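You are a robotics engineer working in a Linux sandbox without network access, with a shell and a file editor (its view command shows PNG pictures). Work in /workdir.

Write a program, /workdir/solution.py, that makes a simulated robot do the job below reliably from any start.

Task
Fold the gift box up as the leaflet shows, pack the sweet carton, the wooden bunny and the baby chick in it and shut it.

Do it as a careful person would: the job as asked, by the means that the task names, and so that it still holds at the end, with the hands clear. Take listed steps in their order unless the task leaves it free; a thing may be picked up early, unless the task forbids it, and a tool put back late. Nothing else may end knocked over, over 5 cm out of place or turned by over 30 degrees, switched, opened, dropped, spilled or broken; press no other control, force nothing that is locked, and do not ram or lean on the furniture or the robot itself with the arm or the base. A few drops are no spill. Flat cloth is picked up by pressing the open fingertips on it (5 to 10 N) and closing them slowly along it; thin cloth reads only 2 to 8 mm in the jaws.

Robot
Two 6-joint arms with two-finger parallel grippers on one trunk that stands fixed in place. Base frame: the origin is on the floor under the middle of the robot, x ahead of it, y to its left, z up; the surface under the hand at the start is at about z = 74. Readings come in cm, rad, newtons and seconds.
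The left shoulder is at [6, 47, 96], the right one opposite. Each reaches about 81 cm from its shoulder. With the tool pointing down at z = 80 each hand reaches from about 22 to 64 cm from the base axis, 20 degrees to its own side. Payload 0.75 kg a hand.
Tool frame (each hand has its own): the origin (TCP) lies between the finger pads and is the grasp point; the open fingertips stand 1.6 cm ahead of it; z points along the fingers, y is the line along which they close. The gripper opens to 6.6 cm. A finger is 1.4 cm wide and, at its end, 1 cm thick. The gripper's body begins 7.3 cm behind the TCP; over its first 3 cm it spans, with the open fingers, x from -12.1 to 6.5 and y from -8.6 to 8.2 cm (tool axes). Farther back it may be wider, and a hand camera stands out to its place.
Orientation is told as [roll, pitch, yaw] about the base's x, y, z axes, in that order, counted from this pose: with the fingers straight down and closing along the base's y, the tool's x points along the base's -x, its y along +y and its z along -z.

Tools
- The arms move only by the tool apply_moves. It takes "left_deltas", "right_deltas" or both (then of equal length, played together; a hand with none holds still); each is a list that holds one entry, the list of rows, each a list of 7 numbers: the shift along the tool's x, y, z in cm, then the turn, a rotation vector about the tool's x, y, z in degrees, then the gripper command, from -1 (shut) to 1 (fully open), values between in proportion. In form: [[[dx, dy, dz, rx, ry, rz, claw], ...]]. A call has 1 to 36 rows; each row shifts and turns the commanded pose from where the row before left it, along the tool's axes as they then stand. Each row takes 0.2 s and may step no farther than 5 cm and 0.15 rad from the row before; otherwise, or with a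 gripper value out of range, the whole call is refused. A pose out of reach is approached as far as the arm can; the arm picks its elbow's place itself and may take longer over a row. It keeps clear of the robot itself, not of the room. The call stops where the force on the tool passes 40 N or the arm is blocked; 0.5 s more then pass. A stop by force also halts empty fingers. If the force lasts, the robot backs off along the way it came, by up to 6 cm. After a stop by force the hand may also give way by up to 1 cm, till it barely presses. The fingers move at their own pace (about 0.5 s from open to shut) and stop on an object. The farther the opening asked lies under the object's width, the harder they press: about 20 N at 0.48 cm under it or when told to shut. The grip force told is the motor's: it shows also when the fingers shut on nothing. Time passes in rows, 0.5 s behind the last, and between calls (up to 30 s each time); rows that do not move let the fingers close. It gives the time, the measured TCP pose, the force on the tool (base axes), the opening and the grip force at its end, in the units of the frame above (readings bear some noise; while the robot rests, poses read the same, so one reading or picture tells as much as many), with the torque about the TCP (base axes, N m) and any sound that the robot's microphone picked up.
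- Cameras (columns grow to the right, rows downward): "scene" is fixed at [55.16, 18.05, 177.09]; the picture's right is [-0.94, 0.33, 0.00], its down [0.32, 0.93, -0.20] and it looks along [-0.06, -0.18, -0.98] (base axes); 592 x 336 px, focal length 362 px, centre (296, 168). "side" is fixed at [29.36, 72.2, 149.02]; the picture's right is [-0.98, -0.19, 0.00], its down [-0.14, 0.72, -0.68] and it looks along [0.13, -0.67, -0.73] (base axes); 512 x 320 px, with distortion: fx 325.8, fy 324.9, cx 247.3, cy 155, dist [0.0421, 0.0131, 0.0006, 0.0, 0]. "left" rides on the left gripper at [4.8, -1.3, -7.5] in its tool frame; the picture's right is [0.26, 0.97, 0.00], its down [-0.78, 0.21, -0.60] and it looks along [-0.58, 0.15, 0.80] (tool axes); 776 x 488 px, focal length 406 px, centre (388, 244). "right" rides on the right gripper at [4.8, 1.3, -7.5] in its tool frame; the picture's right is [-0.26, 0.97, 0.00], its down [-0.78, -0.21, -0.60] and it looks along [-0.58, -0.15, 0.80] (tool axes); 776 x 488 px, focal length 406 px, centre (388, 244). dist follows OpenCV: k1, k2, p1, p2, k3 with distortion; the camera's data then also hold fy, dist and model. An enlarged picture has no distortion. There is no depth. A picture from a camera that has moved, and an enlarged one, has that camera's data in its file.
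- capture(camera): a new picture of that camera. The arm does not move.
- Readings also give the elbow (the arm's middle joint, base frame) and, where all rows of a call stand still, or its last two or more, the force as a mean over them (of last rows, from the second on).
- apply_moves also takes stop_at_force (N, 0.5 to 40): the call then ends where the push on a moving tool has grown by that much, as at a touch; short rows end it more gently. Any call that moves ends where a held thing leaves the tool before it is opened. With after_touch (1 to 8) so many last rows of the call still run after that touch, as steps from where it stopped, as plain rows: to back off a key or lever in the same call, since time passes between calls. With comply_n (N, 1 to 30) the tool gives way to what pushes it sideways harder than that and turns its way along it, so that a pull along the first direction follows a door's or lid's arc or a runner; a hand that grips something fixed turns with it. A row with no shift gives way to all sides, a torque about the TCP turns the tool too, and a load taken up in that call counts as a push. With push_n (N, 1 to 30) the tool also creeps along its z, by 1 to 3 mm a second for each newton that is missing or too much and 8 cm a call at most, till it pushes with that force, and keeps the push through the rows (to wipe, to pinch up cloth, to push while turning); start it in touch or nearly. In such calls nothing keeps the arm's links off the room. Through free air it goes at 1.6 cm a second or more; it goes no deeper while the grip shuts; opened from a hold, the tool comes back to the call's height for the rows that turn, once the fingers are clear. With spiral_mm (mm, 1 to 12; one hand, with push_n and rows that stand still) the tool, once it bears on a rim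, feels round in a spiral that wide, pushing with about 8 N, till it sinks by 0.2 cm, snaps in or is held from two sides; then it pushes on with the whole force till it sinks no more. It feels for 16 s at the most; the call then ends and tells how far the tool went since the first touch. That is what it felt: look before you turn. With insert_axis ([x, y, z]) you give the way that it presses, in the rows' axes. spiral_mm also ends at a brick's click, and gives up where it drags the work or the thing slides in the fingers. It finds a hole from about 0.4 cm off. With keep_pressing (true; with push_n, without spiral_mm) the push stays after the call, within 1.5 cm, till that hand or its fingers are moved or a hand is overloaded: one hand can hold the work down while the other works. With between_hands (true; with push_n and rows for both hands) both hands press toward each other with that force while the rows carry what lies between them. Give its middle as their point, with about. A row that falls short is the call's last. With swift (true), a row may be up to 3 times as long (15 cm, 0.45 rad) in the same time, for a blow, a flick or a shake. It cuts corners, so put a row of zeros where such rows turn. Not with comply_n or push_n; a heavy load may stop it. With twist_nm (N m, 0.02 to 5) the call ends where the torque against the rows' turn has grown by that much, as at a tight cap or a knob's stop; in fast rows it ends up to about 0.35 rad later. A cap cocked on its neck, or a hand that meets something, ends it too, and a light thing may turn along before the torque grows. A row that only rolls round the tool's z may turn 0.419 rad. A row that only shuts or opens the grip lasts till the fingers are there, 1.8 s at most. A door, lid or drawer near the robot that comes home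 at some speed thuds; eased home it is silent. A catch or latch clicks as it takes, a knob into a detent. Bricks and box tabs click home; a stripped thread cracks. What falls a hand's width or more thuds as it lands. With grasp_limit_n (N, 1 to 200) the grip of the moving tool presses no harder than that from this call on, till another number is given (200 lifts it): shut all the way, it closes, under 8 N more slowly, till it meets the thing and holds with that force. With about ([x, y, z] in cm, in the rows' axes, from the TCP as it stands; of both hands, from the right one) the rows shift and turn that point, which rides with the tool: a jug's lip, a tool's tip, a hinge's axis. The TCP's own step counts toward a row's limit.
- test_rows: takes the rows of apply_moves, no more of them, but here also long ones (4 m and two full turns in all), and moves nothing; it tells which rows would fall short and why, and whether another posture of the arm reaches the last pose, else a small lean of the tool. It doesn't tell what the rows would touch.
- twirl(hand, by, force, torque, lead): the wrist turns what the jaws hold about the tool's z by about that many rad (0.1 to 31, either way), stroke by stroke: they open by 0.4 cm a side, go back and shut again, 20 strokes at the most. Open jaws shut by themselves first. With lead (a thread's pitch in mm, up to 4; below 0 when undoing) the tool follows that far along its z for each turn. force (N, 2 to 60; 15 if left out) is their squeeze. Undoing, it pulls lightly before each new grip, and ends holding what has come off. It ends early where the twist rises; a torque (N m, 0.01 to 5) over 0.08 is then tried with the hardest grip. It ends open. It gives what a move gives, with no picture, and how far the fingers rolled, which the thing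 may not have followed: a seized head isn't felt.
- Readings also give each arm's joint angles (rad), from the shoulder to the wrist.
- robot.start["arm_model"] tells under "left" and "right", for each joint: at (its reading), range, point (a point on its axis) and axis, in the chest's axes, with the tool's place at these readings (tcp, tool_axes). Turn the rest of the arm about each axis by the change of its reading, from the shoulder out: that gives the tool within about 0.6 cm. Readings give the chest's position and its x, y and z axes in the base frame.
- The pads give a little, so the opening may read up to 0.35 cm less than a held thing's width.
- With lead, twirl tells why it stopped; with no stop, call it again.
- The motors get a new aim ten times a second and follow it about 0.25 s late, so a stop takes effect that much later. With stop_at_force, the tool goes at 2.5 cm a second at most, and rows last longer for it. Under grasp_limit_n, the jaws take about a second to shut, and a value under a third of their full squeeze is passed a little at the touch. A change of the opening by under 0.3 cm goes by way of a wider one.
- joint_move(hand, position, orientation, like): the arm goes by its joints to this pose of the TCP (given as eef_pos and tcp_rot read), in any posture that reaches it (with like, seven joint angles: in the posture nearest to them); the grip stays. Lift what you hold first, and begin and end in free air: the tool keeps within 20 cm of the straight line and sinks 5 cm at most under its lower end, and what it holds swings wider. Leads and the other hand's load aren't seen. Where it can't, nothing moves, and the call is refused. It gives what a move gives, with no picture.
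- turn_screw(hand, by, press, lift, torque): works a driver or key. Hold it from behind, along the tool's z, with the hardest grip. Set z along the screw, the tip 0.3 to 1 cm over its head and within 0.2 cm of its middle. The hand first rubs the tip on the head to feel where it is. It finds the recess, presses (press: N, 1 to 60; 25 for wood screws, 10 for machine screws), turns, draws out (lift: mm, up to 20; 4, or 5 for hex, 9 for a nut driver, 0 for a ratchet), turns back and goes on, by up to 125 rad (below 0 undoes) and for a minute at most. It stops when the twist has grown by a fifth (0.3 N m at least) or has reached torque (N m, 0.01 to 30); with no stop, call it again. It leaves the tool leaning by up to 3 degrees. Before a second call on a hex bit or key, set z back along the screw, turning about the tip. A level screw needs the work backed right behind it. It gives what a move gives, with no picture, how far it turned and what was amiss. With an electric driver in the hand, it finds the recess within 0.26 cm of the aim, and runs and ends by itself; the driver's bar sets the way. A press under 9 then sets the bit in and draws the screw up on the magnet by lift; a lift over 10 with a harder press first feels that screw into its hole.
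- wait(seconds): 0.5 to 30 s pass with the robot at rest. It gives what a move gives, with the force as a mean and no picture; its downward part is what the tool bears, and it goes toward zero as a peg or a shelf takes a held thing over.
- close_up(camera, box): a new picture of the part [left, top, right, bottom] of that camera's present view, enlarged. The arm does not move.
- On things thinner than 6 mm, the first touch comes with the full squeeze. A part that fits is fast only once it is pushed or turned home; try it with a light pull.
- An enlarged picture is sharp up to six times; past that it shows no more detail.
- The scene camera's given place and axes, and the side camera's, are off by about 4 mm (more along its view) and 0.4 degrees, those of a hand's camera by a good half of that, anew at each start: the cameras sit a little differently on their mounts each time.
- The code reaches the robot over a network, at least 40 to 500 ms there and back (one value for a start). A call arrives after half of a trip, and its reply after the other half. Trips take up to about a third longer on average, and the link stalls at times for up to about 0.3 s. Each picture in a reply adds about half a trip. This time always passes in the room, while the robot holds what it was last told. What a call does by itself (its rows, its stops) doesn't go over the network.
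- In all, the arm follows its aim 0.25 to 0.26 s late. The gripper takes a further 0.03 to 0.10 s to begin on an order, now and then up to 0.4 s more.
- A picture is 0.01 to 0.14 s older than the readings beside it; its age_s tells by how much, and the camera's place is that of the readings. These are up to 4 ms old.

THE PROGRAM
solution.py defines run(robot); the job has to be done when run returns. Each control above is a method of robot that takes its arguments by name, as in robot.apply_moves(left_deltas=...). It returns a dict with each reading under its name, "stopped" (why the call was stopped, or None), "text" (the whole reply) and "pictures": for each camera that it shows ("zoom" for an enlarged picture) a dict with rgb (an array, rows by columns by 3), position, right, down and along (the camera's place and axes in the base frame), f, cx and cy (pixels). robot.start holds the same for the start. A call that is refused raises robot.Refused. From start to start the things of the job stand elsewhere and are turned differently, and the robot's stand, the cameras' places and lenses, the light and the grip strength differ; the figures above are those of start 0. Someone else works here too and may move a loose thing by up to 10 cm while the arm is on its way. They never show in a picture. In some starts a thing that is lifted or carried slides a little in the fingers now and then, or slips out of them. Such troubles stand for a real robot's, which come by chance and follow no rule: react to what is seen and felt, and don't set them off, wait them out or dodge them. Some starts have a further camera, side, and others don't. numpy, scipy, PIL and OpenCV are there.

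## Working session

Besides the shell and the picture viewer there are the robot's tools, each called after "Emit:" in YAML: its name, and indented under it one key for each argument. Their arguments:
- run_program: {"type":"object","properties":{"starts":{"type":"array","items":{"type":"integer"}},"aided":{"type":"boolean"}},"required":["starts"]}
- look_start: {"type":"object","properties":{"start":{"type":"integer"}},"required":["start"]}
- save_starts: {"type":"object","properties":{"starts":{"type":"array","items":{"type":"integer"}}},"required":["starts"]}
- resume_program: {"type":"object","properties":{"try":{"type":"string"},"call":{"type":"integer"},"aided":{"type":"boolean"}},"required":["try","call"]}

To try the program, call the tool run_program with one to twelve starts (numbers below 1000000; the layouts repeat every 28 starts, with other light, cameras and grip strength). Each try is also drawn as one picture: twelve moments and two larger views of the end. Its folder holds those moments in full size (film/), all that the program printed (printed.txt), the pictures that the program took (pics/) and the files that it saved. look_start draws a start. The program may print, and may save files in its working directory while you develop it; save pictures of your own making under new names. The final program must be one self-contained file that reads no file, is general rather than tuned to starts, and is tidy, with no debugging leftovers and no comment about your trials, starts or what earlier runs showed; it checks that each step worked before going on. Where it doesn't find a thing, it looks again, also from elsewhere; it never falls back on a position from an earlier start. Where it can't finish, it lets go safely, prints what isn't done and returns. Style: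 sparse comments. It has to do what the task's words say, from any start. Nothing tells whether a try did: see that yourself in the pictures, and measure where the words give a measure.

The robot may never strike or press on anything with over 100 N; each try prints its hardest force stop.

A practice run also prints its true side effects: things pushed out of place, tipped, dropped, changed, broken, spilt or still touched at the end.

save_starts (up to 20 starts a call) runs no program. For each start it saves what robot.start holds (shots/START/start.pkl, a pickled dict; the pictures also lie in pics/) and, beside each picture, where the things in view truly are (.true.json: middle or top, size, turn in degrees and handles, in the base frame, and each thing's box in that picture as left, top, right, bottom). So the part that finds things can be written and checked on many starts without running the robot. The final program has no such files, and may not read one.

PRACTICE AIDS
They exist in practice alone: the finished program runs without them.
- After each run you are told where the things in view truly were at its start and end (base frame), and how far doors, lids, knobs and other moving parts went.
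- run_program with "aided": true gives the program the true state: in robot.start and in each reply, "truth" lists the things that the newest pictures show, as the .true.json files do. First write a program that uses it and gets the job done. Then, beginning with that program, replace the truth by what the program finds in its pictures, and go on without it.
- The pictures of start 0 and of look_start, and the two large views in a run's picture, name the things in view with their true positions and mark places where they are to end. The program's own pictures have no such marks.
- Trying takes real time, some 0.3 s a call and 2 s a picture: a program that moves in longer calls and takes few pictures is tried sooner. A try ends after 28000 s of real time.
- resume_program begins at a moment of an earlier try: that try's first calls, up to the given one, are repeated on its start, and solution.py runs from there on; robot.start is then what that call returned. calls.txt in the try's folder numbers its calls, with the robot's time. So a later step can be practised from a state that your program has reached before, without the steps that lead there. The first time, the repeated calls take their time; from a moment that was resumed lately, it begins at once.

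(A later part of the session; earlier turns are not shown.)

View /workdir/v/lid086.png

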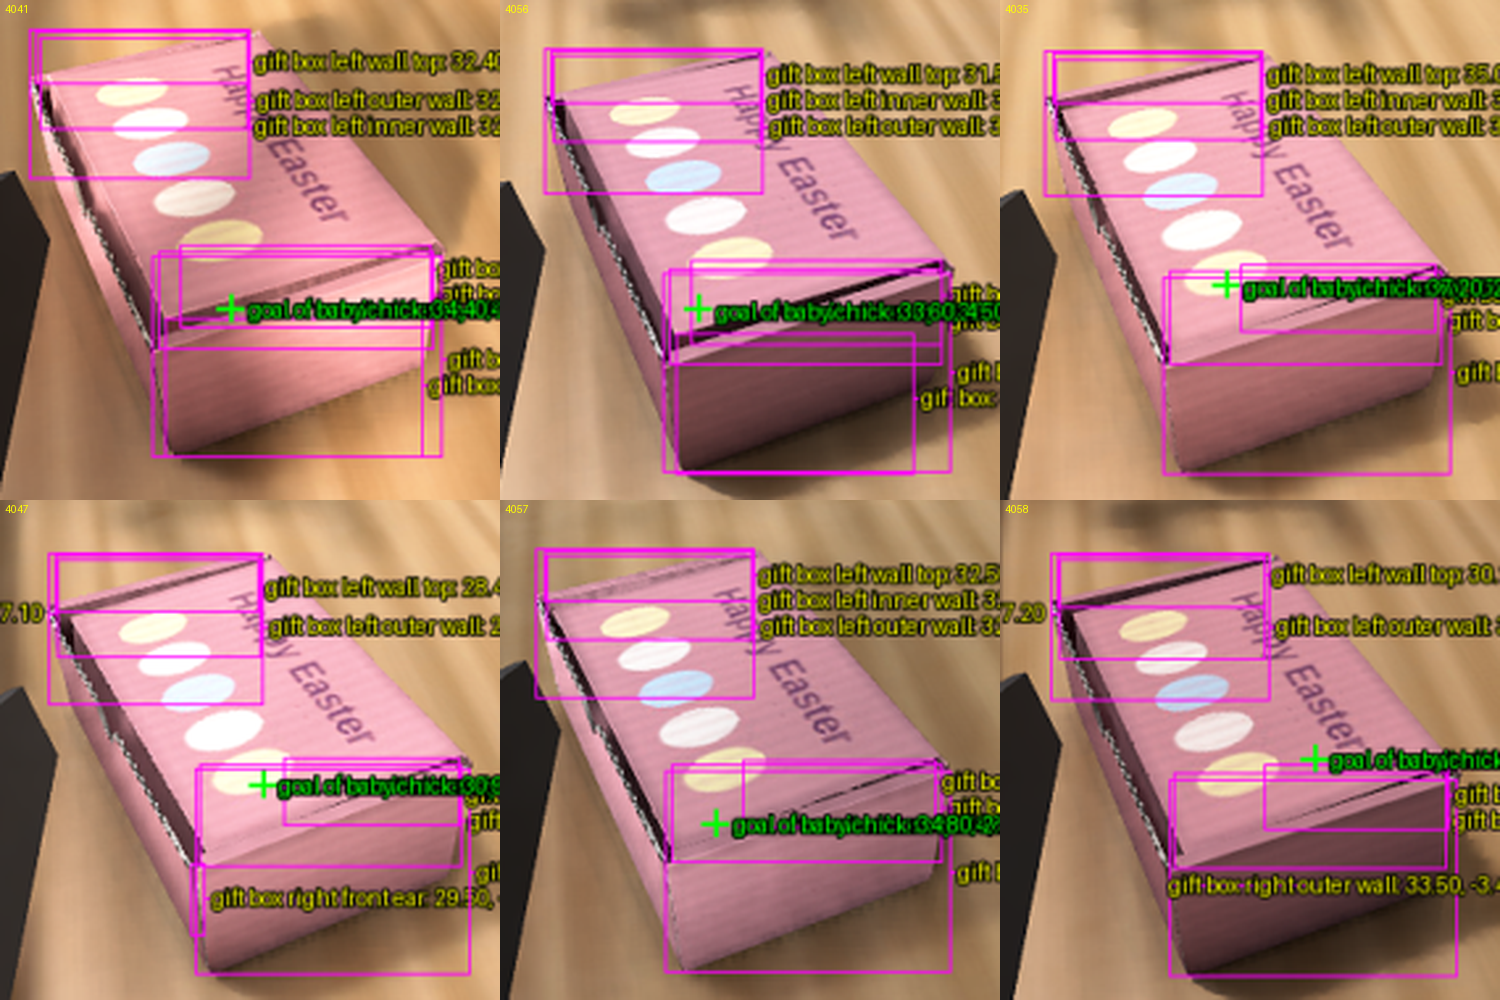

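View /workdir/runs/086_start4053/film.png

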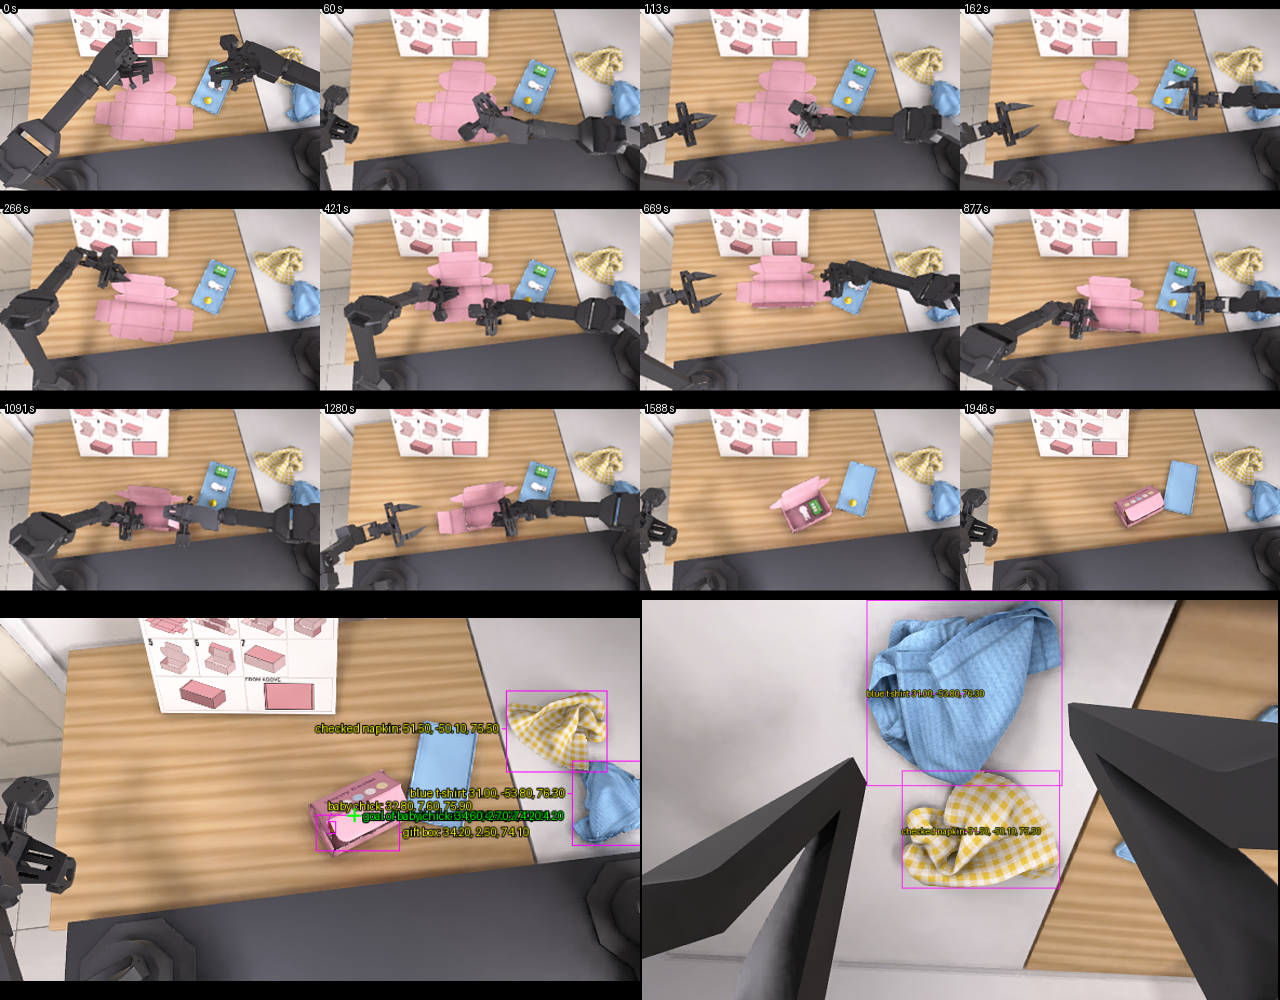

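```bash
cd /workdir; for s in 4041 4056 4035 4047 4057 4058 4055; do echo == $s; t=$(grep "shut the lid" runs/086_start$s/printed.txt | head -1 | cut -d' ' -f1); awk -v t=$t '$2>=t' runs/086_start$s/calls.txt | awk '{printf "%s:%s ", $2, substr($4,1,5)} END{print ""}'; done; grep -l "shut the lid" runs/*/log.txt runs/*/verbose.txt 2>/dev/null; grep -n "TUCKING\|WAYS_IN" m_*.py | head
```

```text
== 4041
1611.0:close 1611.6:captu 1613.5:apply 1618.5:apply 1619.8:apply 1621.7:apply 1623.7:apply 1625.3:apply 1626.7:apply 1628.0:apply 1629.5:apply 1631.0:apply 1632.1:apply 1643.0:wait 1645.0:apply 1650.1:apply 1650.5:close 1651.0:captu 1653.0:apply 1660.3:apply 
== 4056
1425.3:apply 1425.4:close 1425.6:captu 1427.1:apply 1431.8:apply 1432.8:apply 1434.5:apply 1436.2:apply 1437.6:apply 1438.7:apply 1440.2:apply 1441.7:apply 1442.8:apply 1443.6:apply 1454.3:wait 1455.9:apply 1462.1:apply 1462.2:close 1462.4:captu 1464.0:apply 1471.1:apply 
== 4035
1315.0:apply 1315.1:close 1315.3:captu 1316.8:apply 1321.5:apply 1322.5:apply 1324.1:apply 1325.8:apply 1327.2:apply 1328.7:apply 1329.7:apply 1330.9:apply 1332.0:apply 1332.8:apply 1343.4:wait 1345.0:apply 1351.4:apply 1351.5:close 1351.7:captu 1353.1:apply 1359.4:apply 
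== 4047
1544.0:captu 1545.5:apply 1550.2:apply 1551.3:apply 1553.0:apply 1554.6:apply 1556.1:apply 1557.2:apply 1558.2:apply 1559.5:apply 1560.5:apply 1561.4:apply 1572.0:wait 1573.7:apply 1579.8:apply 1579.9:close 1580.2:captu 1582.0:apply 1588.3:apply 
== 4057
1337.1:apply 1337.3:close 1337.5:captu 1339.0:apply 1343.7:apply 1344.7:apply 1346.4:apply 1347.8:apply 1349.7:apply 1350.8:apply 1351.8:apply 1353.0:apply 1354.1:apply 1355.0:apply 1365.7:wait 1367.3:apply 1373.7:apply 1373.8:close 1374.0:captu 1375.6:apply 1381.9:apply 
== 4058
1682.3:apply 1682.8:close 1683.5:captu 1685.6:apply 1690.8:apply 1692.2:apply 1694.2:apply 1696.2:apply 1698.0:apply 1699.5:apply 1700.8:apply 1702.5:apply 1703.9:apply 1705.1:apply 1716.1:wait 1718.1:apply 1725.1:apply 1725.6:close 1726.3:captu 1728.6:apply 1736.1:apply 
== 4055
1524.4:apply 1524.5:close 1524.6:captu 1526.0:apply 1530.8:apply 1531.9:apply 1533.5:apply 1535.1:apply 1536.5:apply 1537.4:apply 1538.4:apply 1540.3:apply 1541.2:apply 1542.0:apply 1543.6:apply 1549.7:apply 1549.8:close 1549.9:captu 1551.3:apply 1555.6:apply 1557.2:apply 1558.1:apply 1558.9:apply 1569.4:wait 1571.2:apply 1575.5:apply 1575.5:close 1575.6:captu 1577.2:apply 1583.4:apply 
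runs/074_start33/log.txt
runs/077_start1/log.txt
runs/077_start1015/log.txt
runs/077_start1017/log.txt
runs/077_start1025/log.txt
runs/081_start2016/log.txt
runs/081_start2018/log.txt
runs/081_start2019/log.txt
runs/081_start2020/log.txt
runs/081_start2021/log.txt
runs/081_start2028/log.txt
runs/081_start2031/log.txt
runs/081_start2032/log.txt
runs/081_start2040/log.txt
runs/084_start2017/log.txt
runs/084_start2019/log.txt
runs/084_start2023/log.txt
runs/084_start2025/log.txt
runs/084_start2029/log.txt
runs/084_start2033/log.txt
runs/084_start2035/log.txt
runs/084_start2037/log.txt
runs/084_start2038/log.txt
runs/084_start2039/log.txt
runs/084_start2041/log.txt
runs/084_start2042/log.txt
runs/085_start3024/log.txt
runs/085_start3025/log.txt
runs/085_start3026/log.txt
runs/085_start3028/log.txt
runs/085_start3029/log.txt
runs/085_start3036/log.txt
runs/085_start3037/log.txt
runs/085_start3039/log.txt
runs/085_start3040/log.txt
runs/085_start3046/log.txt
runs/085_start3047/log.txt
runs/085_start3048/log.txt
runs/074_start33/verbose.txt
runs/077_start1/verbose.txt
runs/077_start1015/verbose.txt
runs/077_start1017/verbose.txt
runs/077_start1025/verbose.txt
runs/081_start2016/verbose.txt
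runs/081_start2018/verbose.txt
runs/081_start2019/verbose.txt
runs/081_start2020/verbose.txt
runs/081_start2021/verbose.txt
runs/081_start2028/verbose.txt
runs/081_start2031/verbose.txt
runs/081_start2032/verbose.txt
runs/081_start2040/verbose.txt
runs/084_start2017/verbose.txt
runs/084_start2019/verbose.txt
runs/084_start2023/verbose.txt
runs/084_start2025/verbose.txt
runs/084_start2029/verbose.txt
runs/084_start2033/verbose.txt
runs/084_start2035/verbose.txt
runs/084_start2037/verbose.txt
runs/084_start2038/verbose.txt
runs/084_start2039/verbose.txt
runs/084_start2041/verbose.txt
runs/084_start2042/verbose.txt
runs/085_start3024/verbose.txt
runs/085_start3025/verbose.txt
runs/085_start3026/verbose.txt
runs/085_start3028/verbose.txt
runs/085_start3029/verbose.txt
runs/085_start3036/verbose.txt
runs/085_start3037/verbose.txt
runs/085_start3039/verbose.txt
runs/085_start3040/verbose.txt
runs/085_start3046/verbose.txt
runs/085_start3047/verbose.txt
runs/085_start3048/verbose.txt
m_task.py:5:TUCKING = [(138, 122), (148, 126), (157, 121)]  # the lid's turn from flat and the tuck flap's fold, as the flap goes in behind the front wall
m_task.py:7:WAYS_IN = {"carton": (18, [(-4.5, 1.5), (-4.9, 0)]), "bunny": (0, [(1.1, 1.5), (1.1, 0.3), (0.85, 0)]), "chick": (-14, [(5.2, 2), (5.4, 0.3), (5.1, 0)])}
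m_task.py:469:        arm, wide, (lean, way_in) = self.arms[h], grip_of(gift.width + 1.5), WAYS_IN[gift.name]
m_task.py:599:        course = (course + TUCKING) * bool(total < 157)
```

```bash
cd /workdir; cat m_box.py | head -90; sed -n '/def see/,/def search/p' m_track.py; sed -n '/def move/,/def travel/p' m_motion.py
```

```text
from m_core import *

# ---------------------------------------------------------------- the box
# Box frame: origin under the middle of the floor, x toward the lid, y to the left; z = 0 is the card's mid-plane.
CARD = 0.2
LONG, WIDE, HIGH = 9.07, 5.35, 6.0
LID_AT, TUCK_AT, EAR_AT, WING_AT, TOP_AT, INNER_AT = 11.35, 21.83, 8.85, 8.27, 15.07, 15.57


def mirrored(half):
    return half + [(x, -y) for x, y in half[::-1]]


def box_panels():
    """name: (parent, point on the crease, its axis, outline in the flat blank)"""
    panels = {
        "floor": (None, (0, 0), Z, mirrored([(WIDE, LONG), (-WIDE, LONG)])),
        "front": ("floor", (-WIDE, 0), Y, mirrored([(-10.24, 0.2), (-10.55, 0.8), (-11.33, 1.1), (-11.33, EAR_AT), (-WIDE, EAR_AT)])),
        "back": ("floor", (WIDE, 0), -Y, mirrored([(LID_AT, EAR_AT), (WIDE, EAR_AT)])),
        "lid": ("back", (LID_AT, 0), -Y, mirrored([(TUCK_AT, WING_AT), (LID_AT, WING_AT)])),
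        "tuck": ("lid", (TUCK_AT, 0), -Y, mirrored([(27.26, 5.62), (27.1, 6.48), (26.62, 7.18), (25.92, 7.66), (25.06, 7.84), (TUCK_AT, 7.84)])),
    }
    ear = [(11.17, EAR_AT), (11.0, 11.32), (9.57, 13.78), (5.97, 13.78), (5.58, 13.42), (5.58, EAR_AT)]
    wing = [(21.34, WING_AT), (19.49, 13.44), (15.94, 13.44), (14.63, 12.55), (13.51, 11.65), (12.62, 10.76), (12.03, 9.87), (11.7, 9.0), (11.58, WING_AT)]
    sides = [
        ("front ear", "front", EAR_AT, [(-x, y) for x, y in ear]),
        ("back ear", "back", EAR_AT, ear),
        ("wing", "lid", WING_AT, wing),
        ("outer", "floor", LONG, [(5.44, LONG), (5.44, TOP_AT), (-5.44, TOP_AT), (-5.44, LONG)]),
        ("top", "outer", TOP_AT, [(5.1, TOP_AT), (5.1, INNER_AT), (-5.1, INNER_AT), (-5.1, TOP_AT)]),
        ("inner", "top", INNER_AT, [(5.1, INNER_AT), (4.85, 21.38), (3.9, 21.38), (3.7, 21.58), (1.95, 21.58), (1.75, 21.38), (-1.75, 21.38),
                                    (-1.95, 21.58), (-3.7, 21.58), (-3.9, 21.38), (-4.85, 21.38), (-5.1, INNER_AT)]),
    ]
    for side, s in zip(HANDS, (1, -1)):
        for name, parent, at, outline in sides:
            parent = parent if parent in panels else f"{side} {parent}"
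            panels[f"{side} {name}"] = (parent, (0, s * at), s * X, [(x, s * y) for x, y in outline])
    return panels


PANELS = box_panels()
NAMES = list(PANELS)
INDEX = {name: i for i, name in enumerate(NAMES)}
GRID = 20  # cells a cm in the map of the flat blank


def flat_map():
    labels = np.full((44 * GRID, 48 * GRID), -1, np.int32)
    for i, (_, _, _, outline) in enumerate(PANELS.values()):
        corners = ((np.array(outline) + [14, 24]) * GRID - 0.5)[:, ::-1]
        cv2.fillPoly(labels, [np.round(corners * 16).astype(np.int32)], i, shift=4)
    return labels


LABELS = flat_map()


def label_at(x, y):
    i = np.clip(((x + 14) * GRID).astype(int), 0, LABELS.shape[0] - 1)
    j = np.clip(((y + 24) * GRID).astype(int), 0, LABELS.shape[1] - 1)
    return LABELS[i, j]


def edge_samples(step=0.45):
    """Points along the panels' edges: panel, place, direction and outward normal, in the flat blank."""
    out = []
    for i, (_, _, _, outline) in enumerate(PANELS.values()):
        poly = np.c_[outline, np.zeros(len(outline))]
        sign = np.sign(np.cross(poly, np.roll(poly, -1, 0))[:, 2].sum())
        for a, b in zip(poly, np.roll(poly, -1, 0)):
            length = np.linalg.norm(b - a)
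            n = int((length - 0.4) / step)
            for s in 0.2 + (np.arange(n) + 0.5) / max(n, 1) * (length - 0.4):
                t = (b - a) / length
                out.append((i, a + s * t, t, sign * np.cross(t, Z)))
    return [np.array(column) for column in zip(*out)]


EDGE_PANEL, EDGE_AT, EDGE_ALONG, EDGE_OUT = edge_samples()


class Box:
    """state: x, y, yaw, then the fold of each crease; angles in degrees."""

    def __init__(self, state):
        self.state = np.array(state, float)
        n = len(NAMES)
        self.R, self.t = np.empty((n, 3, 3)), np.empty((n, 3))
        self.R[0], self.t[0] = turn(Z, state[2]), [state[0], state[1], TABLE + CARD / 2]
        for i in range(1, n):
    def seen(self, shape, panels=True):
        """The marks on these panels that none of them hides."""
        k = np.flatnonzero(np.broadcast_to(panels, len(NAMES))[MARK_PANEL])
        return k[~shape.hides(np.broadcast_to(panels, len(NAMES)), self.eye, shape.marks(k)[0])[0]]

    def support(self, shape, shapes, moving):
        """The evidence for each of the shapes, which differ from shape in the moving panels."""
        k = self.seen(shape, ~moving)
        P, along = shape.marks(k)
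        u, v, du, dv = self.project(P, along)
        total = ~shapes.hides(moving, self.eye, P) @ self.worth(k, u, v, du, dv)[0]
        # an edge in the picture that a standing panel accounts for speaks for no other
        strokes = np.int32([[u + s * du, v + s * dv] for s in (-0.45, 0.45)])[:, :, 0].transpose(2, 0, 1)
        taken = cv2.polylines(np.zeros(self.clear.shape, np.uint8), list(np.ascontiguousarray(strokes)), False, 1, 4)
        k = np.flatnonzero(moving[MARK_PANEL])
        P, along = shapes.marks(k)
        u, v, du, dv = self.project(P, along)
        worth = self.worth(k, u, v, du, dv)
        worth = np.minimum(worth, worth * shapes.facing(self.eye, k) * (1 - 0.8 * taken[self.pixel(u, v)]))
        total += (worth * ~shapes.hides(moving | True, self.eye, P)).sum(1)
        return total + 0.3 * shapes.hides(moving, self.eye, self.pink[:, ~shape.hides(~moving, self.eye, self.pink)[0]]).sum(1)


def find_place(sights, state, reach, swing):
    """Searches the box's place, its folds being as they are."""
    steps = grid(*[np.arange(-reach, reach + 0.1, 0.4)] * 2)
    best = (-np.inf,)
    seen = [sight.seen(Shapes(state)) for sight in sights]
    for yaw in np.arange(-swing, swing + 0.1, 2):
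        shape, score = Shapes(state + yaw * np.eye(len(state))[2]), -0.5 * np.hypot(*steps.T) - 0.15 * abs(yaw)
        for sight, k in zip(sights, seen):
            P, along = shape.marks(k)
            score += sight.worth(k, *sight.project(P + np.float32(np.c_[steps, 0 * steps[:, 0]])[:, None], along)).sum(1)
        best = max(best, (score.max(), *steps[score.argmax()], yaw))
    return np.r_[state[:3] + best[1:], state[3:]]


def find_folds(sights, state, guess, names, folds, doubt):
    """The best of these folds for the named creases. Leaving the guess costs evidence, the less the more it is in doubt."""
    columns = [2 + INDEX[name] for name in names]
    states = np.tile(state, (len(folds) + 1, 1))
    states[1:, columns] = folds
    shape, shapes, moving = Shapes(state), Shapes(states), borne_by(names)
    score = sum(sight.support(shape, shapes, moving) for sight in sights)
    score -= np.log1p(((states - guess) / doubt)[:, columns] ** 2).sum(1)
    score -= 5 * np.maximum(TABLE - 0.2 - shapes.marks(np.flatnonzero(moving[MARK_PANEL]))[0][..., 2].min(1), 0)
    return states[score.argmax()]


def fit_edges(sights, state, guess, doubt, reaches):
    """Draws the box's edges onto those in the pictures, by all its figures at once."""
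    n = len(state)
    for reach in reaches:
        shape, nudged = Shapes(state), Shapes(state + 0.05 * np.eye(n + 1, n, -1))
        stiffness = np.r_[1 / (doubt ** 2 + (state - guess) ** 2), np.repeat([4] + [0.1] * (len(sights) - 1), 2)]
        A, b = np.diag(stiffness), -stiffness * np.r_[state - guess, np.ravel([sight.shift for sight in sights])]
        for m, sight in enumerate(sights):
            k = sight.seen(shape)
            u, v, du, dv = sight.project(*nudged.marks(k))
            length, t = np.hypot(du[0], dv[0]) + 1e-6, np.arange(-8, 9)[:, None]
            nu, nv = -dv[0] / length, du[0] / length
            edge, stray, clear = sight.read(u[0] + t * nu, v[0] + t * nv, du[0], dv[0])
            edge = edge * clear * (1 - stray)
            top = (edge * np.exp(-0.5 * (t / reach) ** 2)).argmax(0)
            near = edge ** 4 * (np.abs(t - t[top, 0]) <= 3) + 1e-9
            miss = (near * t).sum(0) / near.sum(0)
            weight = edge[top, np.arange(len(k))] * clear[8] * np.where(ON_CUT[k], 1, 0.5) * np.minimum(length / 8, 1) / (1 + (miss / reach * 2) ** 2) ** 2 / 3
            J = np.zeros((len(b), len(k)))
            J[:n], J[n + 2 * m:n + 2 * m + 2] = ((u[1:] - u[0]) * nu + (v[1:] - v[0]) * nv) / 0.05, (nu, nv)
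            A, b = A + (J * weight) @ J.T, b + J @ (weight * miss)
        step = np.linalg.solve(A, b)
        state = state + step[:n]
        for sight, shift in zip(sights, step[n:].reshape(-1, 2)):
            sight.shift += shift
    return state


def fit_share(sights, state):
    """The share of the cut edges in sight that is found in the pictures."""
    shape, found, count = Shapes(state), 0, 1e-6
    for sight in sights:
        k = sight.seen(shape)
        edge, stray, clear = sight.read(*sight.project(*shape.marks(k[ON_CUT[k]])))
        found, count = found + (edge * (1 - stray) * clear).sum(), count + clear.sum()
    return found / max(count, 30)


def crease_groups(state, worked):
    """The creases that are searched together and the folds to try: all of them for creases that were worked on, else near ones."""
    def span(name, lo, hi, step, near, now=None):
        now = state[2 + INDEX[name]] if now is None else now
        angles = now + step * np.arange(-200 // step, 200 // step)
        return angles[(angles >= lo) & (angles <= hi) & ((np.abs(angles - now) <= near) | (name in worked))]

    back, lid = state[2 + INDEX["back"]], state[2 + INDEX["lid"]]
    if "back" in worked or "lid" not in worked:
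        folds = grid(span("back", -2, 126, 4, 28), span("back", -2, 190, 1.5, 45, back + lid))
        folds[:, 1] -= folds[:, 0]
        yield ["back", "lid"], folds[np.abs(folds[:, 1] - lid) < 13]
    if "tuck" in worked:
        yield ["lid", "tuck"], grid(span("lid", -15, 110, 3, 6), span("tuck", -20, 130, 6, 30))
    for name in ["front", "tuck"] + [f"{h} {part}" for h in HANDS for part in ("front ear", "back ear", "wing")]:
        yield [name], span(name, -40, 130, 4, 40)[:, None]
    for h in HANDS:
        outer, top, inner = state[2 + INDEX[f"{h} outer"]:][:3]
        folds = grid(span(f"{h} outer", -2, 94, 4, 16), span(f"{h} inner", -4, 184, 6, 18, top + inner))
        tops = np.interp(folds[:, 1], (35, 60, 90, 180), (0, 15, 45, 90))
        yield [f"{h} {part}" for part in ("outer", "top", "inner")], np.c_[folds[:, 0], tops, folds[:, 1] - tops]


def track(sights, box, folds, locked):
    """The box as the pictures show it, and the share of its edges that is found.

    folds holds the creases that were worked on, with their likely folds; with None, any but the locked ones may have changed."""
    worked = NAMES if folds is None else folds
    guess = box.folded(folds or {}).folded(locked).state
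    doubt = np.array([1, 1, 3] + [0.3 if name in locked else 12 if name in worked else 3 for name in NAMES[1:]])
    state = find_place(sights, guess, 2.4, 8)
    state = fit_edges(sights, state, state, np.r_[doubt[:3], doubt[3:] / 4], (5, 3))
    for searched in (worked, (), ()):
        before = state
        for names, angles in crease_groups(state, searched):
            if names[0] not in locked:
                state = find_folds(sights, state, guess, names, angles, doubt)
        state = fit_edges(sights, state, guess, doubt, (5, 3, 2.5))
        if np.abs(state - before).max() < 8:
            break
    return Box(state), fit_share(sights, state)
    def move(self, h, *points, **args):
        self.play({h: self.steps(self.arms[h], points)}, **args)

    def press(self, h, force):
        """Corrects the push of a hand that is in touch by what it reads."""
        arm = self.arms[h]
        self.move(h, way(push=arm.push + force + arm.force))

    def wait(self, seconds):
        self.call("wait", seconds=seconds)

    def back_out(self, h):
        """Takes a hand back along the way that it has come since it left free air."""
        trail = [(q, grip, np.zeros(3)) for q, grip, _ in self.trail[h][::-1]]
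        for skipped in (0, 4, 12, max(len(trail) - 1, 0)):
            with suppress(Failed):
                self.play({h: trail[skipped:] + trail[-1:] * 2}, grasp_limit_n=200)
                break
        self.trail[h] = []

    def obstacles(self, h):
        other = self.arms[OTHER[h]]
        return np.concatenate([self.things, arm_cloud(other, *other.goal, other.grip)] + ([box_cloud(self.box)] if self.box else []))

    def swing(self, arm, q0, q1, grip):
        """Steps from one posture to another, by the joints."""
        t = np.linspace(0, 1, 30)
        poses = [arm.fk(q0 + (q1 - q0) * s) for s in t]
        cost = np.cumsum([0] + [max(np.linalg.norm(b[0] - a[0]) / 4.0, np.linalg.norm(rotvec(b[1] @ a[1].T)) / 0.12, np.abs(q1 - q0).max() / 29 / 0.2)
                                for a, b in zip(poses, poses[1:])]) + 1e-6 * t
        marks = np.r_[np.linspace(0, cost[-1], 2 + int(cost[-1]))[1:-1], np.maximum(cost[-1] - np.array([0.35, 0.08]), cost[-1] * 0.6), cost[-1]]
        return [(q0 + (q1 - q0) * s, grip, np.zeros(3)) for s in np.interp(np.sort(marks), cost, t)]

    def route(self, h, p, R, grip, load=0):
        """Steps through free air to that pose, by the first of some detours that keeps clear of everything."""
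        arm = self.arms[h]
        cloud = self.obstacles(h)
        q0, (q1, miss) = arm.q_goal + arm.offset, arm.ik(p, R, arm.posture(p, R)[0])
        if miss > 0.02:
            raise Failed(f"the {h} hand can't reach {np.round(p, 1)}")

        def room_at(q):
            tip, axes, P, _ = arm.chain(q)
            return min(clearance(arm, tip, axes, grip_of(load) if load else grip, cloud, P[2], load > 0), tip[2] - TABLE), tip

        ends = [(q0, *arm.fk(q0)), (q1, p, R)]
        room = [min(room_at(q)[0], 2.0) - 0.1 for q, _, _ in ends]
        rng = np.random.default_rng(0)
        # a detour leads from either end back along the tool, to the hand's own side, up and toward the robot
        detours = [(0, 0, 0, 0), (0, 0, 6, 0), (6, 0, 0, 0), (5, 0, 8, 0), (10, 0, 0, 0), (0, 10, 6, 0), (3, 12, 5, 4), (5, 0, 16, 0), (6, 14, 12, 0), (6, 22, 16, 0)]
        detours = [np.array([d, d]) for d in detours]
        best = (-np.inf, None, None)
        for i in range(70):
            detour = detours[i] if i < len(detours) else best[2] + rng.normal(size=(2, 4)) * [3, 6, 4, 3] * (rng.random((2, 4)) < 0.5)
            vias = [arm.ik(e - back * A[:, 2] + [-near, SIDE[h] * aside, up], A, q)[0] for (q, e, A), (back, aside, up, near) in zip(ends, detour) if i]
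            path = [q0, *vias, q1]
            legs = [self.swing(arm, a, b, grip) for a, b in zip(path, path[1:])]
            steps = [s for leg in legs[:-1] for s in leg[:-3] + leg[-1:]] + legs[-1]
            margin = np.inf
            for q, _, _ in steps:
                near, tip = room_at(q)
                need = min(2.0, *(r + 0.25 * np.linalg.norm(tip - e[1]) for r, e in zip(room, ends)))
                margin = min(margin, near - need)
                if margin < best[0]:
                    break
            if margin > best[0]:
                best = (margin, steps, detour)
            if best[0] > -0.02 * i:
                break
        if best[0] < -1.2:
            raise Failed(f"the {h} hand has no free way to {np.round(p, 1)}")
        return best[1]

    def travel(self, h, p, R, grip=None, load=0):
```

```bash
cd /workdir; for d in runs/08[145]_start*; do echo "== $d"; grep -A2 "shut the lid\|bend the tuck" $d/log.txt | cut -c1-260 | tail -7; done | head -150
```

```text
== runs/081_start2016
641 1493s cpu93 49m shut the lid: r1.2 -> Li92 Tu92 RW92 box(35.3 2.6 10) !q0.83@659 Tu 92.1/83.4 
DONE
661 1541s cpu94
== runs/081_start2018
557 1442s cpu81 45m shut the lid: r1.2 -> Li94 Tu82 box(36.9 1.4 8)
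DONE
577 1494s cpu82
== runs/081_start2019
665 1556s cpu87 51m shut the lid: r1.4 -> Tu57 box(39.9 -0.6 37)
680 1587s cpu88 51m shut the lid: r1.4 -> Li54 RW96 box(40.5 -0.9 45)
695 1618s cpu89 52m shut the lid: r1.4 -> Fr92 Tu59 box(40.8 -0.9 47)
710 1649s cpu90 53m shut the lid: r1.4 -> Li56 Tu52 box(41.3 -1.0 51)
725 1680s cpu91 54m shut the lid:
END could not shut the lid
725 1680s cpu91
== runs/081_start2020
635 1570s cpu84 47m shut the lid: r1.3 -> box(33.4 2.4 2)
645 1589s cpu85 47m shut the lid: r1.3 -> 
655 1607s cpu86 47m shut the lid: r1.3 -> Fr89 box(33.0 2.0 3)
665 1625s cpu86 48m shut the lid: r1.3 -> 
675 1644s cpu87 48m shut the lid:
END could not shut the lid
675 1644s cpu87
== runs/081_start2021
578 1467s cpu81 45m shut the lid: r1.6 -> Ba90 Li90 Tu91 box(36.0 -2.1 9)
DONE
598 1518s cpu82
== runs/081_start2028
671 1562s cpu86 49m shut the lid: r1.4 -> box(36.8 0.4 21)
686 1592s cpu87 50m shut the lid: r1.4 -> box(37.3 0.2 20)
701 1623s cpu88 51m shut the lid: r1.4 -> box(37.5 -0.1 26)
716 1653s cpu89 51m shut the lid: r1.4 -> Tu47 box(37.7 -0.3 29)
731 1684s cpu90 52m shut the lid:
END could not shut the lid
731 1684s cpu90
== runs/081_start2029
== runs/081_start2031
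622 1365s cpu93 44m shut the lid: r1.3 -> Ba87 Li97 Tu96 box(31.9 5.4 11) !q0.90@640 Tu 95.9/85.0 
DONE
642 1410s cpu95
== runs/081_start2032
635 1633s cpu86 51m shut the lid: r1.2 -> box(38.7 0.6 7)
650 1667s cpu87 52m shut the lid: r1.2 -> Tu48 RW94 box(39.1 0.3 10)
665 1702s cpu87 53m shut the lid: r1.2 -> Tu50 RW98 box(39.2 -0.2 14)
680 1735s cpu88 54m shut the lid: r1.7 -> box(39.4 -0.7 19)
695 1769s cpu89 55m shut the lid: r1.7 -> RW99 box(39.6 -1.1 23) !q0.69@710  ->  !q0.69@716 
END real time is up
716 1802s cpu92
== runs/081_start2037
== runs/081_start2039
== runs/081_start2040
591 1340s cpu86 43m shut the lid: r1.2 -> Ba85 Li95 Tu97 box(34.7 3.8 10) !q0.82@609 Tu 96.6/82.3 
DONE
611 1385s cpu87
== runs/084_start2017
fold the box up, pack the carton, pack the bunny, pack the chick, shut the lid
745 1873s cpu115
== runs/084_start2019
fold the box up, pack the carton, pack the bunny, pack the chick, shut the lid
717 1492s cpu109
== runs/084_start2023
663 1519s cpu102 44m shut the lid: r1.0 -> Li92 Tu93 box(35.2 1.6 9)
DONE
683 1567s cpu103
== runs/084_start2025
667 1564s cpu110 46m shut the lid: r0.9 -> Fr94 Li89 Tu91 box(35.6 1.1 5)
DONE
686 1612s cpu113
== runs/084_start2029
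fold the box up, pack the carton, pack the bunny, pack the chick, shut the lid
694 1431s cpu114
== runs/084_start2033
702 1476s cpu97 44m shut the lid: r0.6 -> Li56 Tu49 box(39.1 2.6 9)
720 1514s cpu101 45m bend the tuck in: r0.8 -> Li48 Tu69 box(39.8 2.7 11)
730 1540s cpu102 46m shut the lid: r0.9 -> Fr91 Li91 Tu89 box(38.9 2.3 14)
DONE
748 1578s cpu103
== runs/084_start2035
679 1633s cpu110 47m shut the lid: r1.2 -> Li88 Tu95 box(32.3 3.4 6) !q0.82@696 Tu 94.6/86.5 
DONE
698 1684s cpu112
== runs/084_start2037
fold the box up, pack the carton, pack the bunny, pack the chick, shut the lid
804 1951s cpu171
== runs/084_start2038
847 1808s cpu130 54m shut the lid: r1.2 -> Fr91 Ba89 Li76 Tu102 box(37.3 1.1 11)
864 1834s cpu131 55m shut the lid: r1.9 -> box(36.9 0.7 11)
875 1849s cpu132 55m shut the lid: r1.9 -> LW94 box(36.3 0.1 10)
END real time is up
shut the lid
893 1886s cpu133
== runs/084_start2039
fold the box up, pack the carton, pack the bunny, pack the chick, shut the lid
863 1795s cpu116
== runs/084_start2041
fold the box up, pack the carton, pack the bunny, pack the chick, shut the lid
870 1841s cpu122
== runs/084_start2042
fold the box up, pack the carton, pack the bunny, pack the chick, shut the lid
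809 1747s cpu122
== runs/085_start3024
531 1241s cpu94 52m shut the lid: r1.3 -> Li92 Tu91 box(35.0 1.7 11)
DONE
551 1286s cpu96
== runs/085_start3025
602 1316s cpu99 53m shut the lid: r1.6 -> box(33.4 1.4 7)
612 1332s cpu100 53m shut the lid: r1.6 -> box(32.9 0.6 7)
622 1347s cpu100 54m shut the lid: r1.6 -> LW88 box(32.5 0.1 8)
632 1362s cpu101 54m shut the lid: r1.5 -> Tu104 box(32.0 -0.5 10)
END real time is up
pack the carton, pack the chick, shut the lid
650 1399s cpu102
== runs/085_start3026
600 1318s cpu109 54m shut the lid: r1.2 -> Li98 Tu104 box(36.0 2.0 8) !q0.85@618 Tu 103.8/82.2 
END real time is up
shut the lid
625 1375s cpu111
== runs/085_start3028
shut the lid
636 1451s cpu107
== runs/085_start3029
pack the chick, shut the lid
542 1329s cpu95
== runs/085_start3036
shut the lid
568 1423s cpu95
== runs/085_start3037
557 1281s cpu100 52m shut the lid: r1.3 -> Li93 Tu83 box(31.2 4.8 8)
DONE
576 1326s cpu101
== runs/085_start3039
fold the box up, pack the carton, pack the bunny, pack the chick, shut the lid
588 1279s cpu97
== runs/085_start3040
566 1338s cpu101 56m shut the lid: r1.2 -> Ba85 Li78 Tu98 box(35.8 1.3 15)
END real time is up
shut the lid
590 1384s cpu102
== runs/085_start3046
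582 1347s cpu93 54m shut the lid: r1.2 -> Li94 Tu90 box(36.0 1.6 10)
DONE
602 1394s cpu94
== runs/085_start3047
fold the box up, pack the carton, pack the bunny, pack the chick, shut the lid
625 1368s cpu104
== runs/085_start3048
pack the carton, pack the bunny, pack the chick, shut the lid
572 1410s cpu111
```

```bash
cd /workdir; for d in 085_start3024 085_start3025; do echo == $d; grep -n "shut the lid" runs/$d/verbose.txt; n=$(grep -n "shut the lid" runs/$d/verbose.txt | head -1 | cut -d: -f1); tail -n +$n runs/$d/verbose.txt | cut -c1-240 | head -30; done; ls -la runs/086_start4035 runs/085_start3024 | head -30
```

```text
== 085_start3024
292:531 1241s cpu94 52m shut the lid:
531 1241s cpu94 52m shut the lid:
   chose right 1.3 [  0.  25.   0. -12. -90.] []
   534 r 4.4 0.2 18.52 e -0.2 0.2 0.0 f 6 7 -0 g4.5  
   535 r 1.4 -0.1 16.54 e 0.0 -0.1 0.2 f 5 5 0 g4.5 Li23 Tu67 chick(0.4 5.0 1.9 -101 t0) 
   536 r 0.1 0.2 13.82 e -0.0 0.2 0.3 f 3 4 2 g4.5 Li36 Tu93 box(36.0 2.4 8) chick(0.4 5.1 1.8 -101 t0) 
   537 r -0.8 0.3 11.35 e -0.1 0.3 0.5 f 2 4 2 g4.5 Li42 Tu111 
   538 r -1.0 0.3 10.13 e 0.0 0.3 0.7 f 2 2 3 g4.6 Li50 Tu115 
   539 r -1.6 0.2 8.35 e 0.0 0.2 0.4 f 0 1 4 g4.6 Li67 
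   540 r -3.2 -0.1 7.87 e 0.5 -0.1 0.6 f 3 4 2 g6.4 Tu101 box(35.0 2.0 11) carton(1.1 -5.4 1.2 1 t0) bunny(-0.0 -0.6 1.0 75 t0) chick(0.4 5.1 1.9 -101 t0) 
   541 r -3.7 -0.1 5.98 e 0.2 -0.1 0.2 f 1 1 3 g6.4 Li89 Tu90 
   542 r -3.8 -0.2 5.51 e 0.0 -0.2 -0.3 f -0 0 7 g6.4 Li94 Tu85 
   544 r -3.9 -0.2 10.85 e -0.1 -0.2 0.0 f -0 0 -3 g6.4  
 -> Li92 Tu91 box(35.0 1.7 11)
   550 l 7.4 2.8 5.27 e -0.3 0.0 0.1 f 3 -2 -3 g0.0  

DONE
551 1286s cpu96
== 085_start3025
313:563 1260s cpu96 51m shut the lid:
327:580 1286s cpu97 52m shut the lid:
335:591 1301s cpu98 53m shut the lid:
343:602 1316s cpu99 53m shut the lid:
351:612 1332s cpu100 53m shut the lid:
359:622 1347s cpu100 54m shut the lid:
367:632 1362s cpu101 54m shut the lid:
379:pack the carton, pack the chick, shut the lid
563 1260s cpu96 51m shut the lid:
   chose right 1.4 [  0.  25.   0. -12. -90.] []
   566 r 5.8 -0.2 18.68 e 0.1 -0.2 -0.0 f 5 6 -0 g4.5  
   567 r 2.8 -0.3 16.78 e 0.5 -0.3 0.1 f 5 4 -1 g4.5 Li20 Tu70 
   568 r 0.4 -0.1 13.84 e 0.2 -0.1 0.3 f 2 3 2 g4.5 Li38 Tu94 box(36.2 3.6 7) carton(0.8 -6.0 1.2 -177 t0) bunny(1.2 -0.6 1.0 -85 t0) 
   569 r -0.4 0.1 11.51 e 0.2 0.1 0.7 f 1 3 1 g4.5 Li41 Tu113 
   570 r -0.7 0.2 10.15 e 0.3 0.2 0.8 f 2 1 3 g4.5 Li50 Tu118 
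   571 r -1.0 -0.0 8.23 e 0.5 -0.0 0.3 f 1 0 4 g4.6 Li67 Tu122 
   572 r -2.7 -0.2 7.63 e 0.8 -0.2 0.4 f 4 3 0 g6.2 Li70 Tu100 box(35.1 3.4 7) carton(0.8 -6.1 1.2 -177 t0) bunny(1.3 -0.6 1.0 -85 t0) chick(0.7 4.8 1.8 83 t0) 
   573 r -2.8 0.2 6.96 e 1.0 0.2 1.1 f -2 -3 11 g6.2 Li78 Tu96 box(35.2 3.7 7) carton(0.8 -6.1 1.2 -177 t0) bunny(1.3 -0.6 1.0 -85 t0) chick(0.7 4.8 1.8 83 t0) 
   574 r -2.8 0.1 6.92 e 1.0 0.1 1.1 f -0 -3 17 g6.2  
   575 r -3.5 -0.2 10.79 e 0.3 -0.2 -0.0 f 0 -1 -3 g6.2 box(34.6 3.2 7) carton(0.9 -6.2 1.2 -176 t0) bunny(1.3 -0.6 1.0 -85 t0) chick(0.7 4.8 1.8 83 t0) 
 -> Li79 Tu98 LW87 box(34.7 3.2 7)

580 1286s cpu97 52m shut the lid:
   chose right 1.6 [  0.  25.   0. -12. -90.] []
   583 r -3.3 -0.1 7.42 e 0.1 -0.1 0.2 f -0 -0 4 g6.6  
   584 r -3.0 0.3 7.15 e 0.7 0.3 1.3 f -2 -4 13 g6.6  
   585 r -2.9 0.4 7.07 e 0.7 0.4 1.3 f -2 -3 18 g6.6  
   586 r -3.3 -0.1 10.72 e 0.3 -0.1 -0.1 f 0 1 -3 g6.6 box(34.2 2.6 7) carton(0.9 -6.2 1.2 -176 t0) bunny(1.3 -0.6 1.0 -84 t0) chick(0.7 4.8 1.8 83 t0) 
 -> Tu100 box(34.3 2.5 7)

591 1301s cpu98 53m shut the lid:
   chose right 1.6 [  0.  25.   0. -12. -90.] []
   594 r -3.3 0.0 7.39 e 0.2 0.0 0.2 f 1 -1 4 g6.6  
   595 r -2.9 0.3 7.16 e 0.7 0.3 1.4 f -0 -2 12 g6.6  
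   596 r -2.9 0.3 7.11 e 0.7 0.3 1.3 f 0 -2 17 g6.6  
   597 r -3.4 -0.2 10.79 e 0.2 -0.2 -0.0 f 1 -0 -1 g6.5 box(33.7 1.9 8) carton(0.8 -6.1 1.2 -177 t0) bunny(1.3 -0.5 1.0 -85 t0) chick(0.8 4.8 1.8 82 t0) 
 -> LW84 box(33.8 1.8 8)

runs/085_start3024:
total 46992
drwxr-xr-x   2 agent agent    4096 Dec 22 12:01 .
drwxr-xr-x 203 agent agent   12288 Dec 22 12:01 ..
-rw-r--r--   1 agent agent   12374 Jan  1  1970 calls.txt
-rw-r--r--   1 agent agent  170496 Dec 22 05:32 ck_104.pkl
-rw-r--r--   1 agent agent  169528 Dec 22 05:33 ck_116.pkl
-rw-r--r--   1 agent agent  170371 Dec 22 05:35 ck_147.pkl
-rw-r--r--   1 agent agent  170417 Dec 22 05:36 ck_168.pkl
-rw-r--r--   1 agent agent  170474 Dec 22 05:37 ck_180.pkl
-rw-r--r--   1 agent agent  169636 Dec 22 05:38 ck_192.pkl
-rw-r--r--   1 agent agent  171609 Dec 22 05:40 ck_211.pkl
-rw-r--r--   1 agent agent  171656 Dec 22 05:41 ck_221.pkl
-rw-r--r--   1 agent agent  171708 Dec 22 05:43 ck_242.pkl
-rw-r--r--   1 agent agent  171757 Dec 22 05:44 ck_253.pkl
-rw-r--r--   1 agent agent  171810 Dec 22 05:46 ck_265.pkl
-rw-r--r--   1 agent agent  171828 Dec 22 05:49 ck_278.pkl
-rw-r--r--   1 agent agent  171832 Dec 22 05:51 ck_288.pkl
-rw-r--r--   1 agent agent  171885 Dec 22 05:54 ck_302.pkl
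-rw-r--r--   1 agent agent  172021 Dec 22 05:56 ck_319.pkl
-rw-r--r--   1 agent agent  170069 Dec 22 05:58 ck_331.pkl
-rw-r--r--   1 agent agent  172052 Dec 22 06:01 ck_358.pkl
-rw-r--r--   1 agent agent  172076 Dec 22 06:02 ck_368.pkl
-rw-r--r--   1 agent agent  172101 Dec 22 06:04 ck_386.pkl
-rw-r--r--   1 agent agent  172207 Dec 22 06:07 ck_402.pkl
-rw-r--r--   1 agent agent  169322 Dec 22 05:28 ck_42.pkl
-rw-r--r--   1 agent agent  169766 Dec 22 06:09 ck_425.pkl
-rw-r--r--   1 agent agent  168242 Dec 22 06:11 ck_449.pkl
-rw-r--r--   1 agent agent  165834 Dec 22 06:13 ck_470.pkl
-rw-r--r--   1 agent agent  167843 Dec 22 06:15 ck_490.pkl
```

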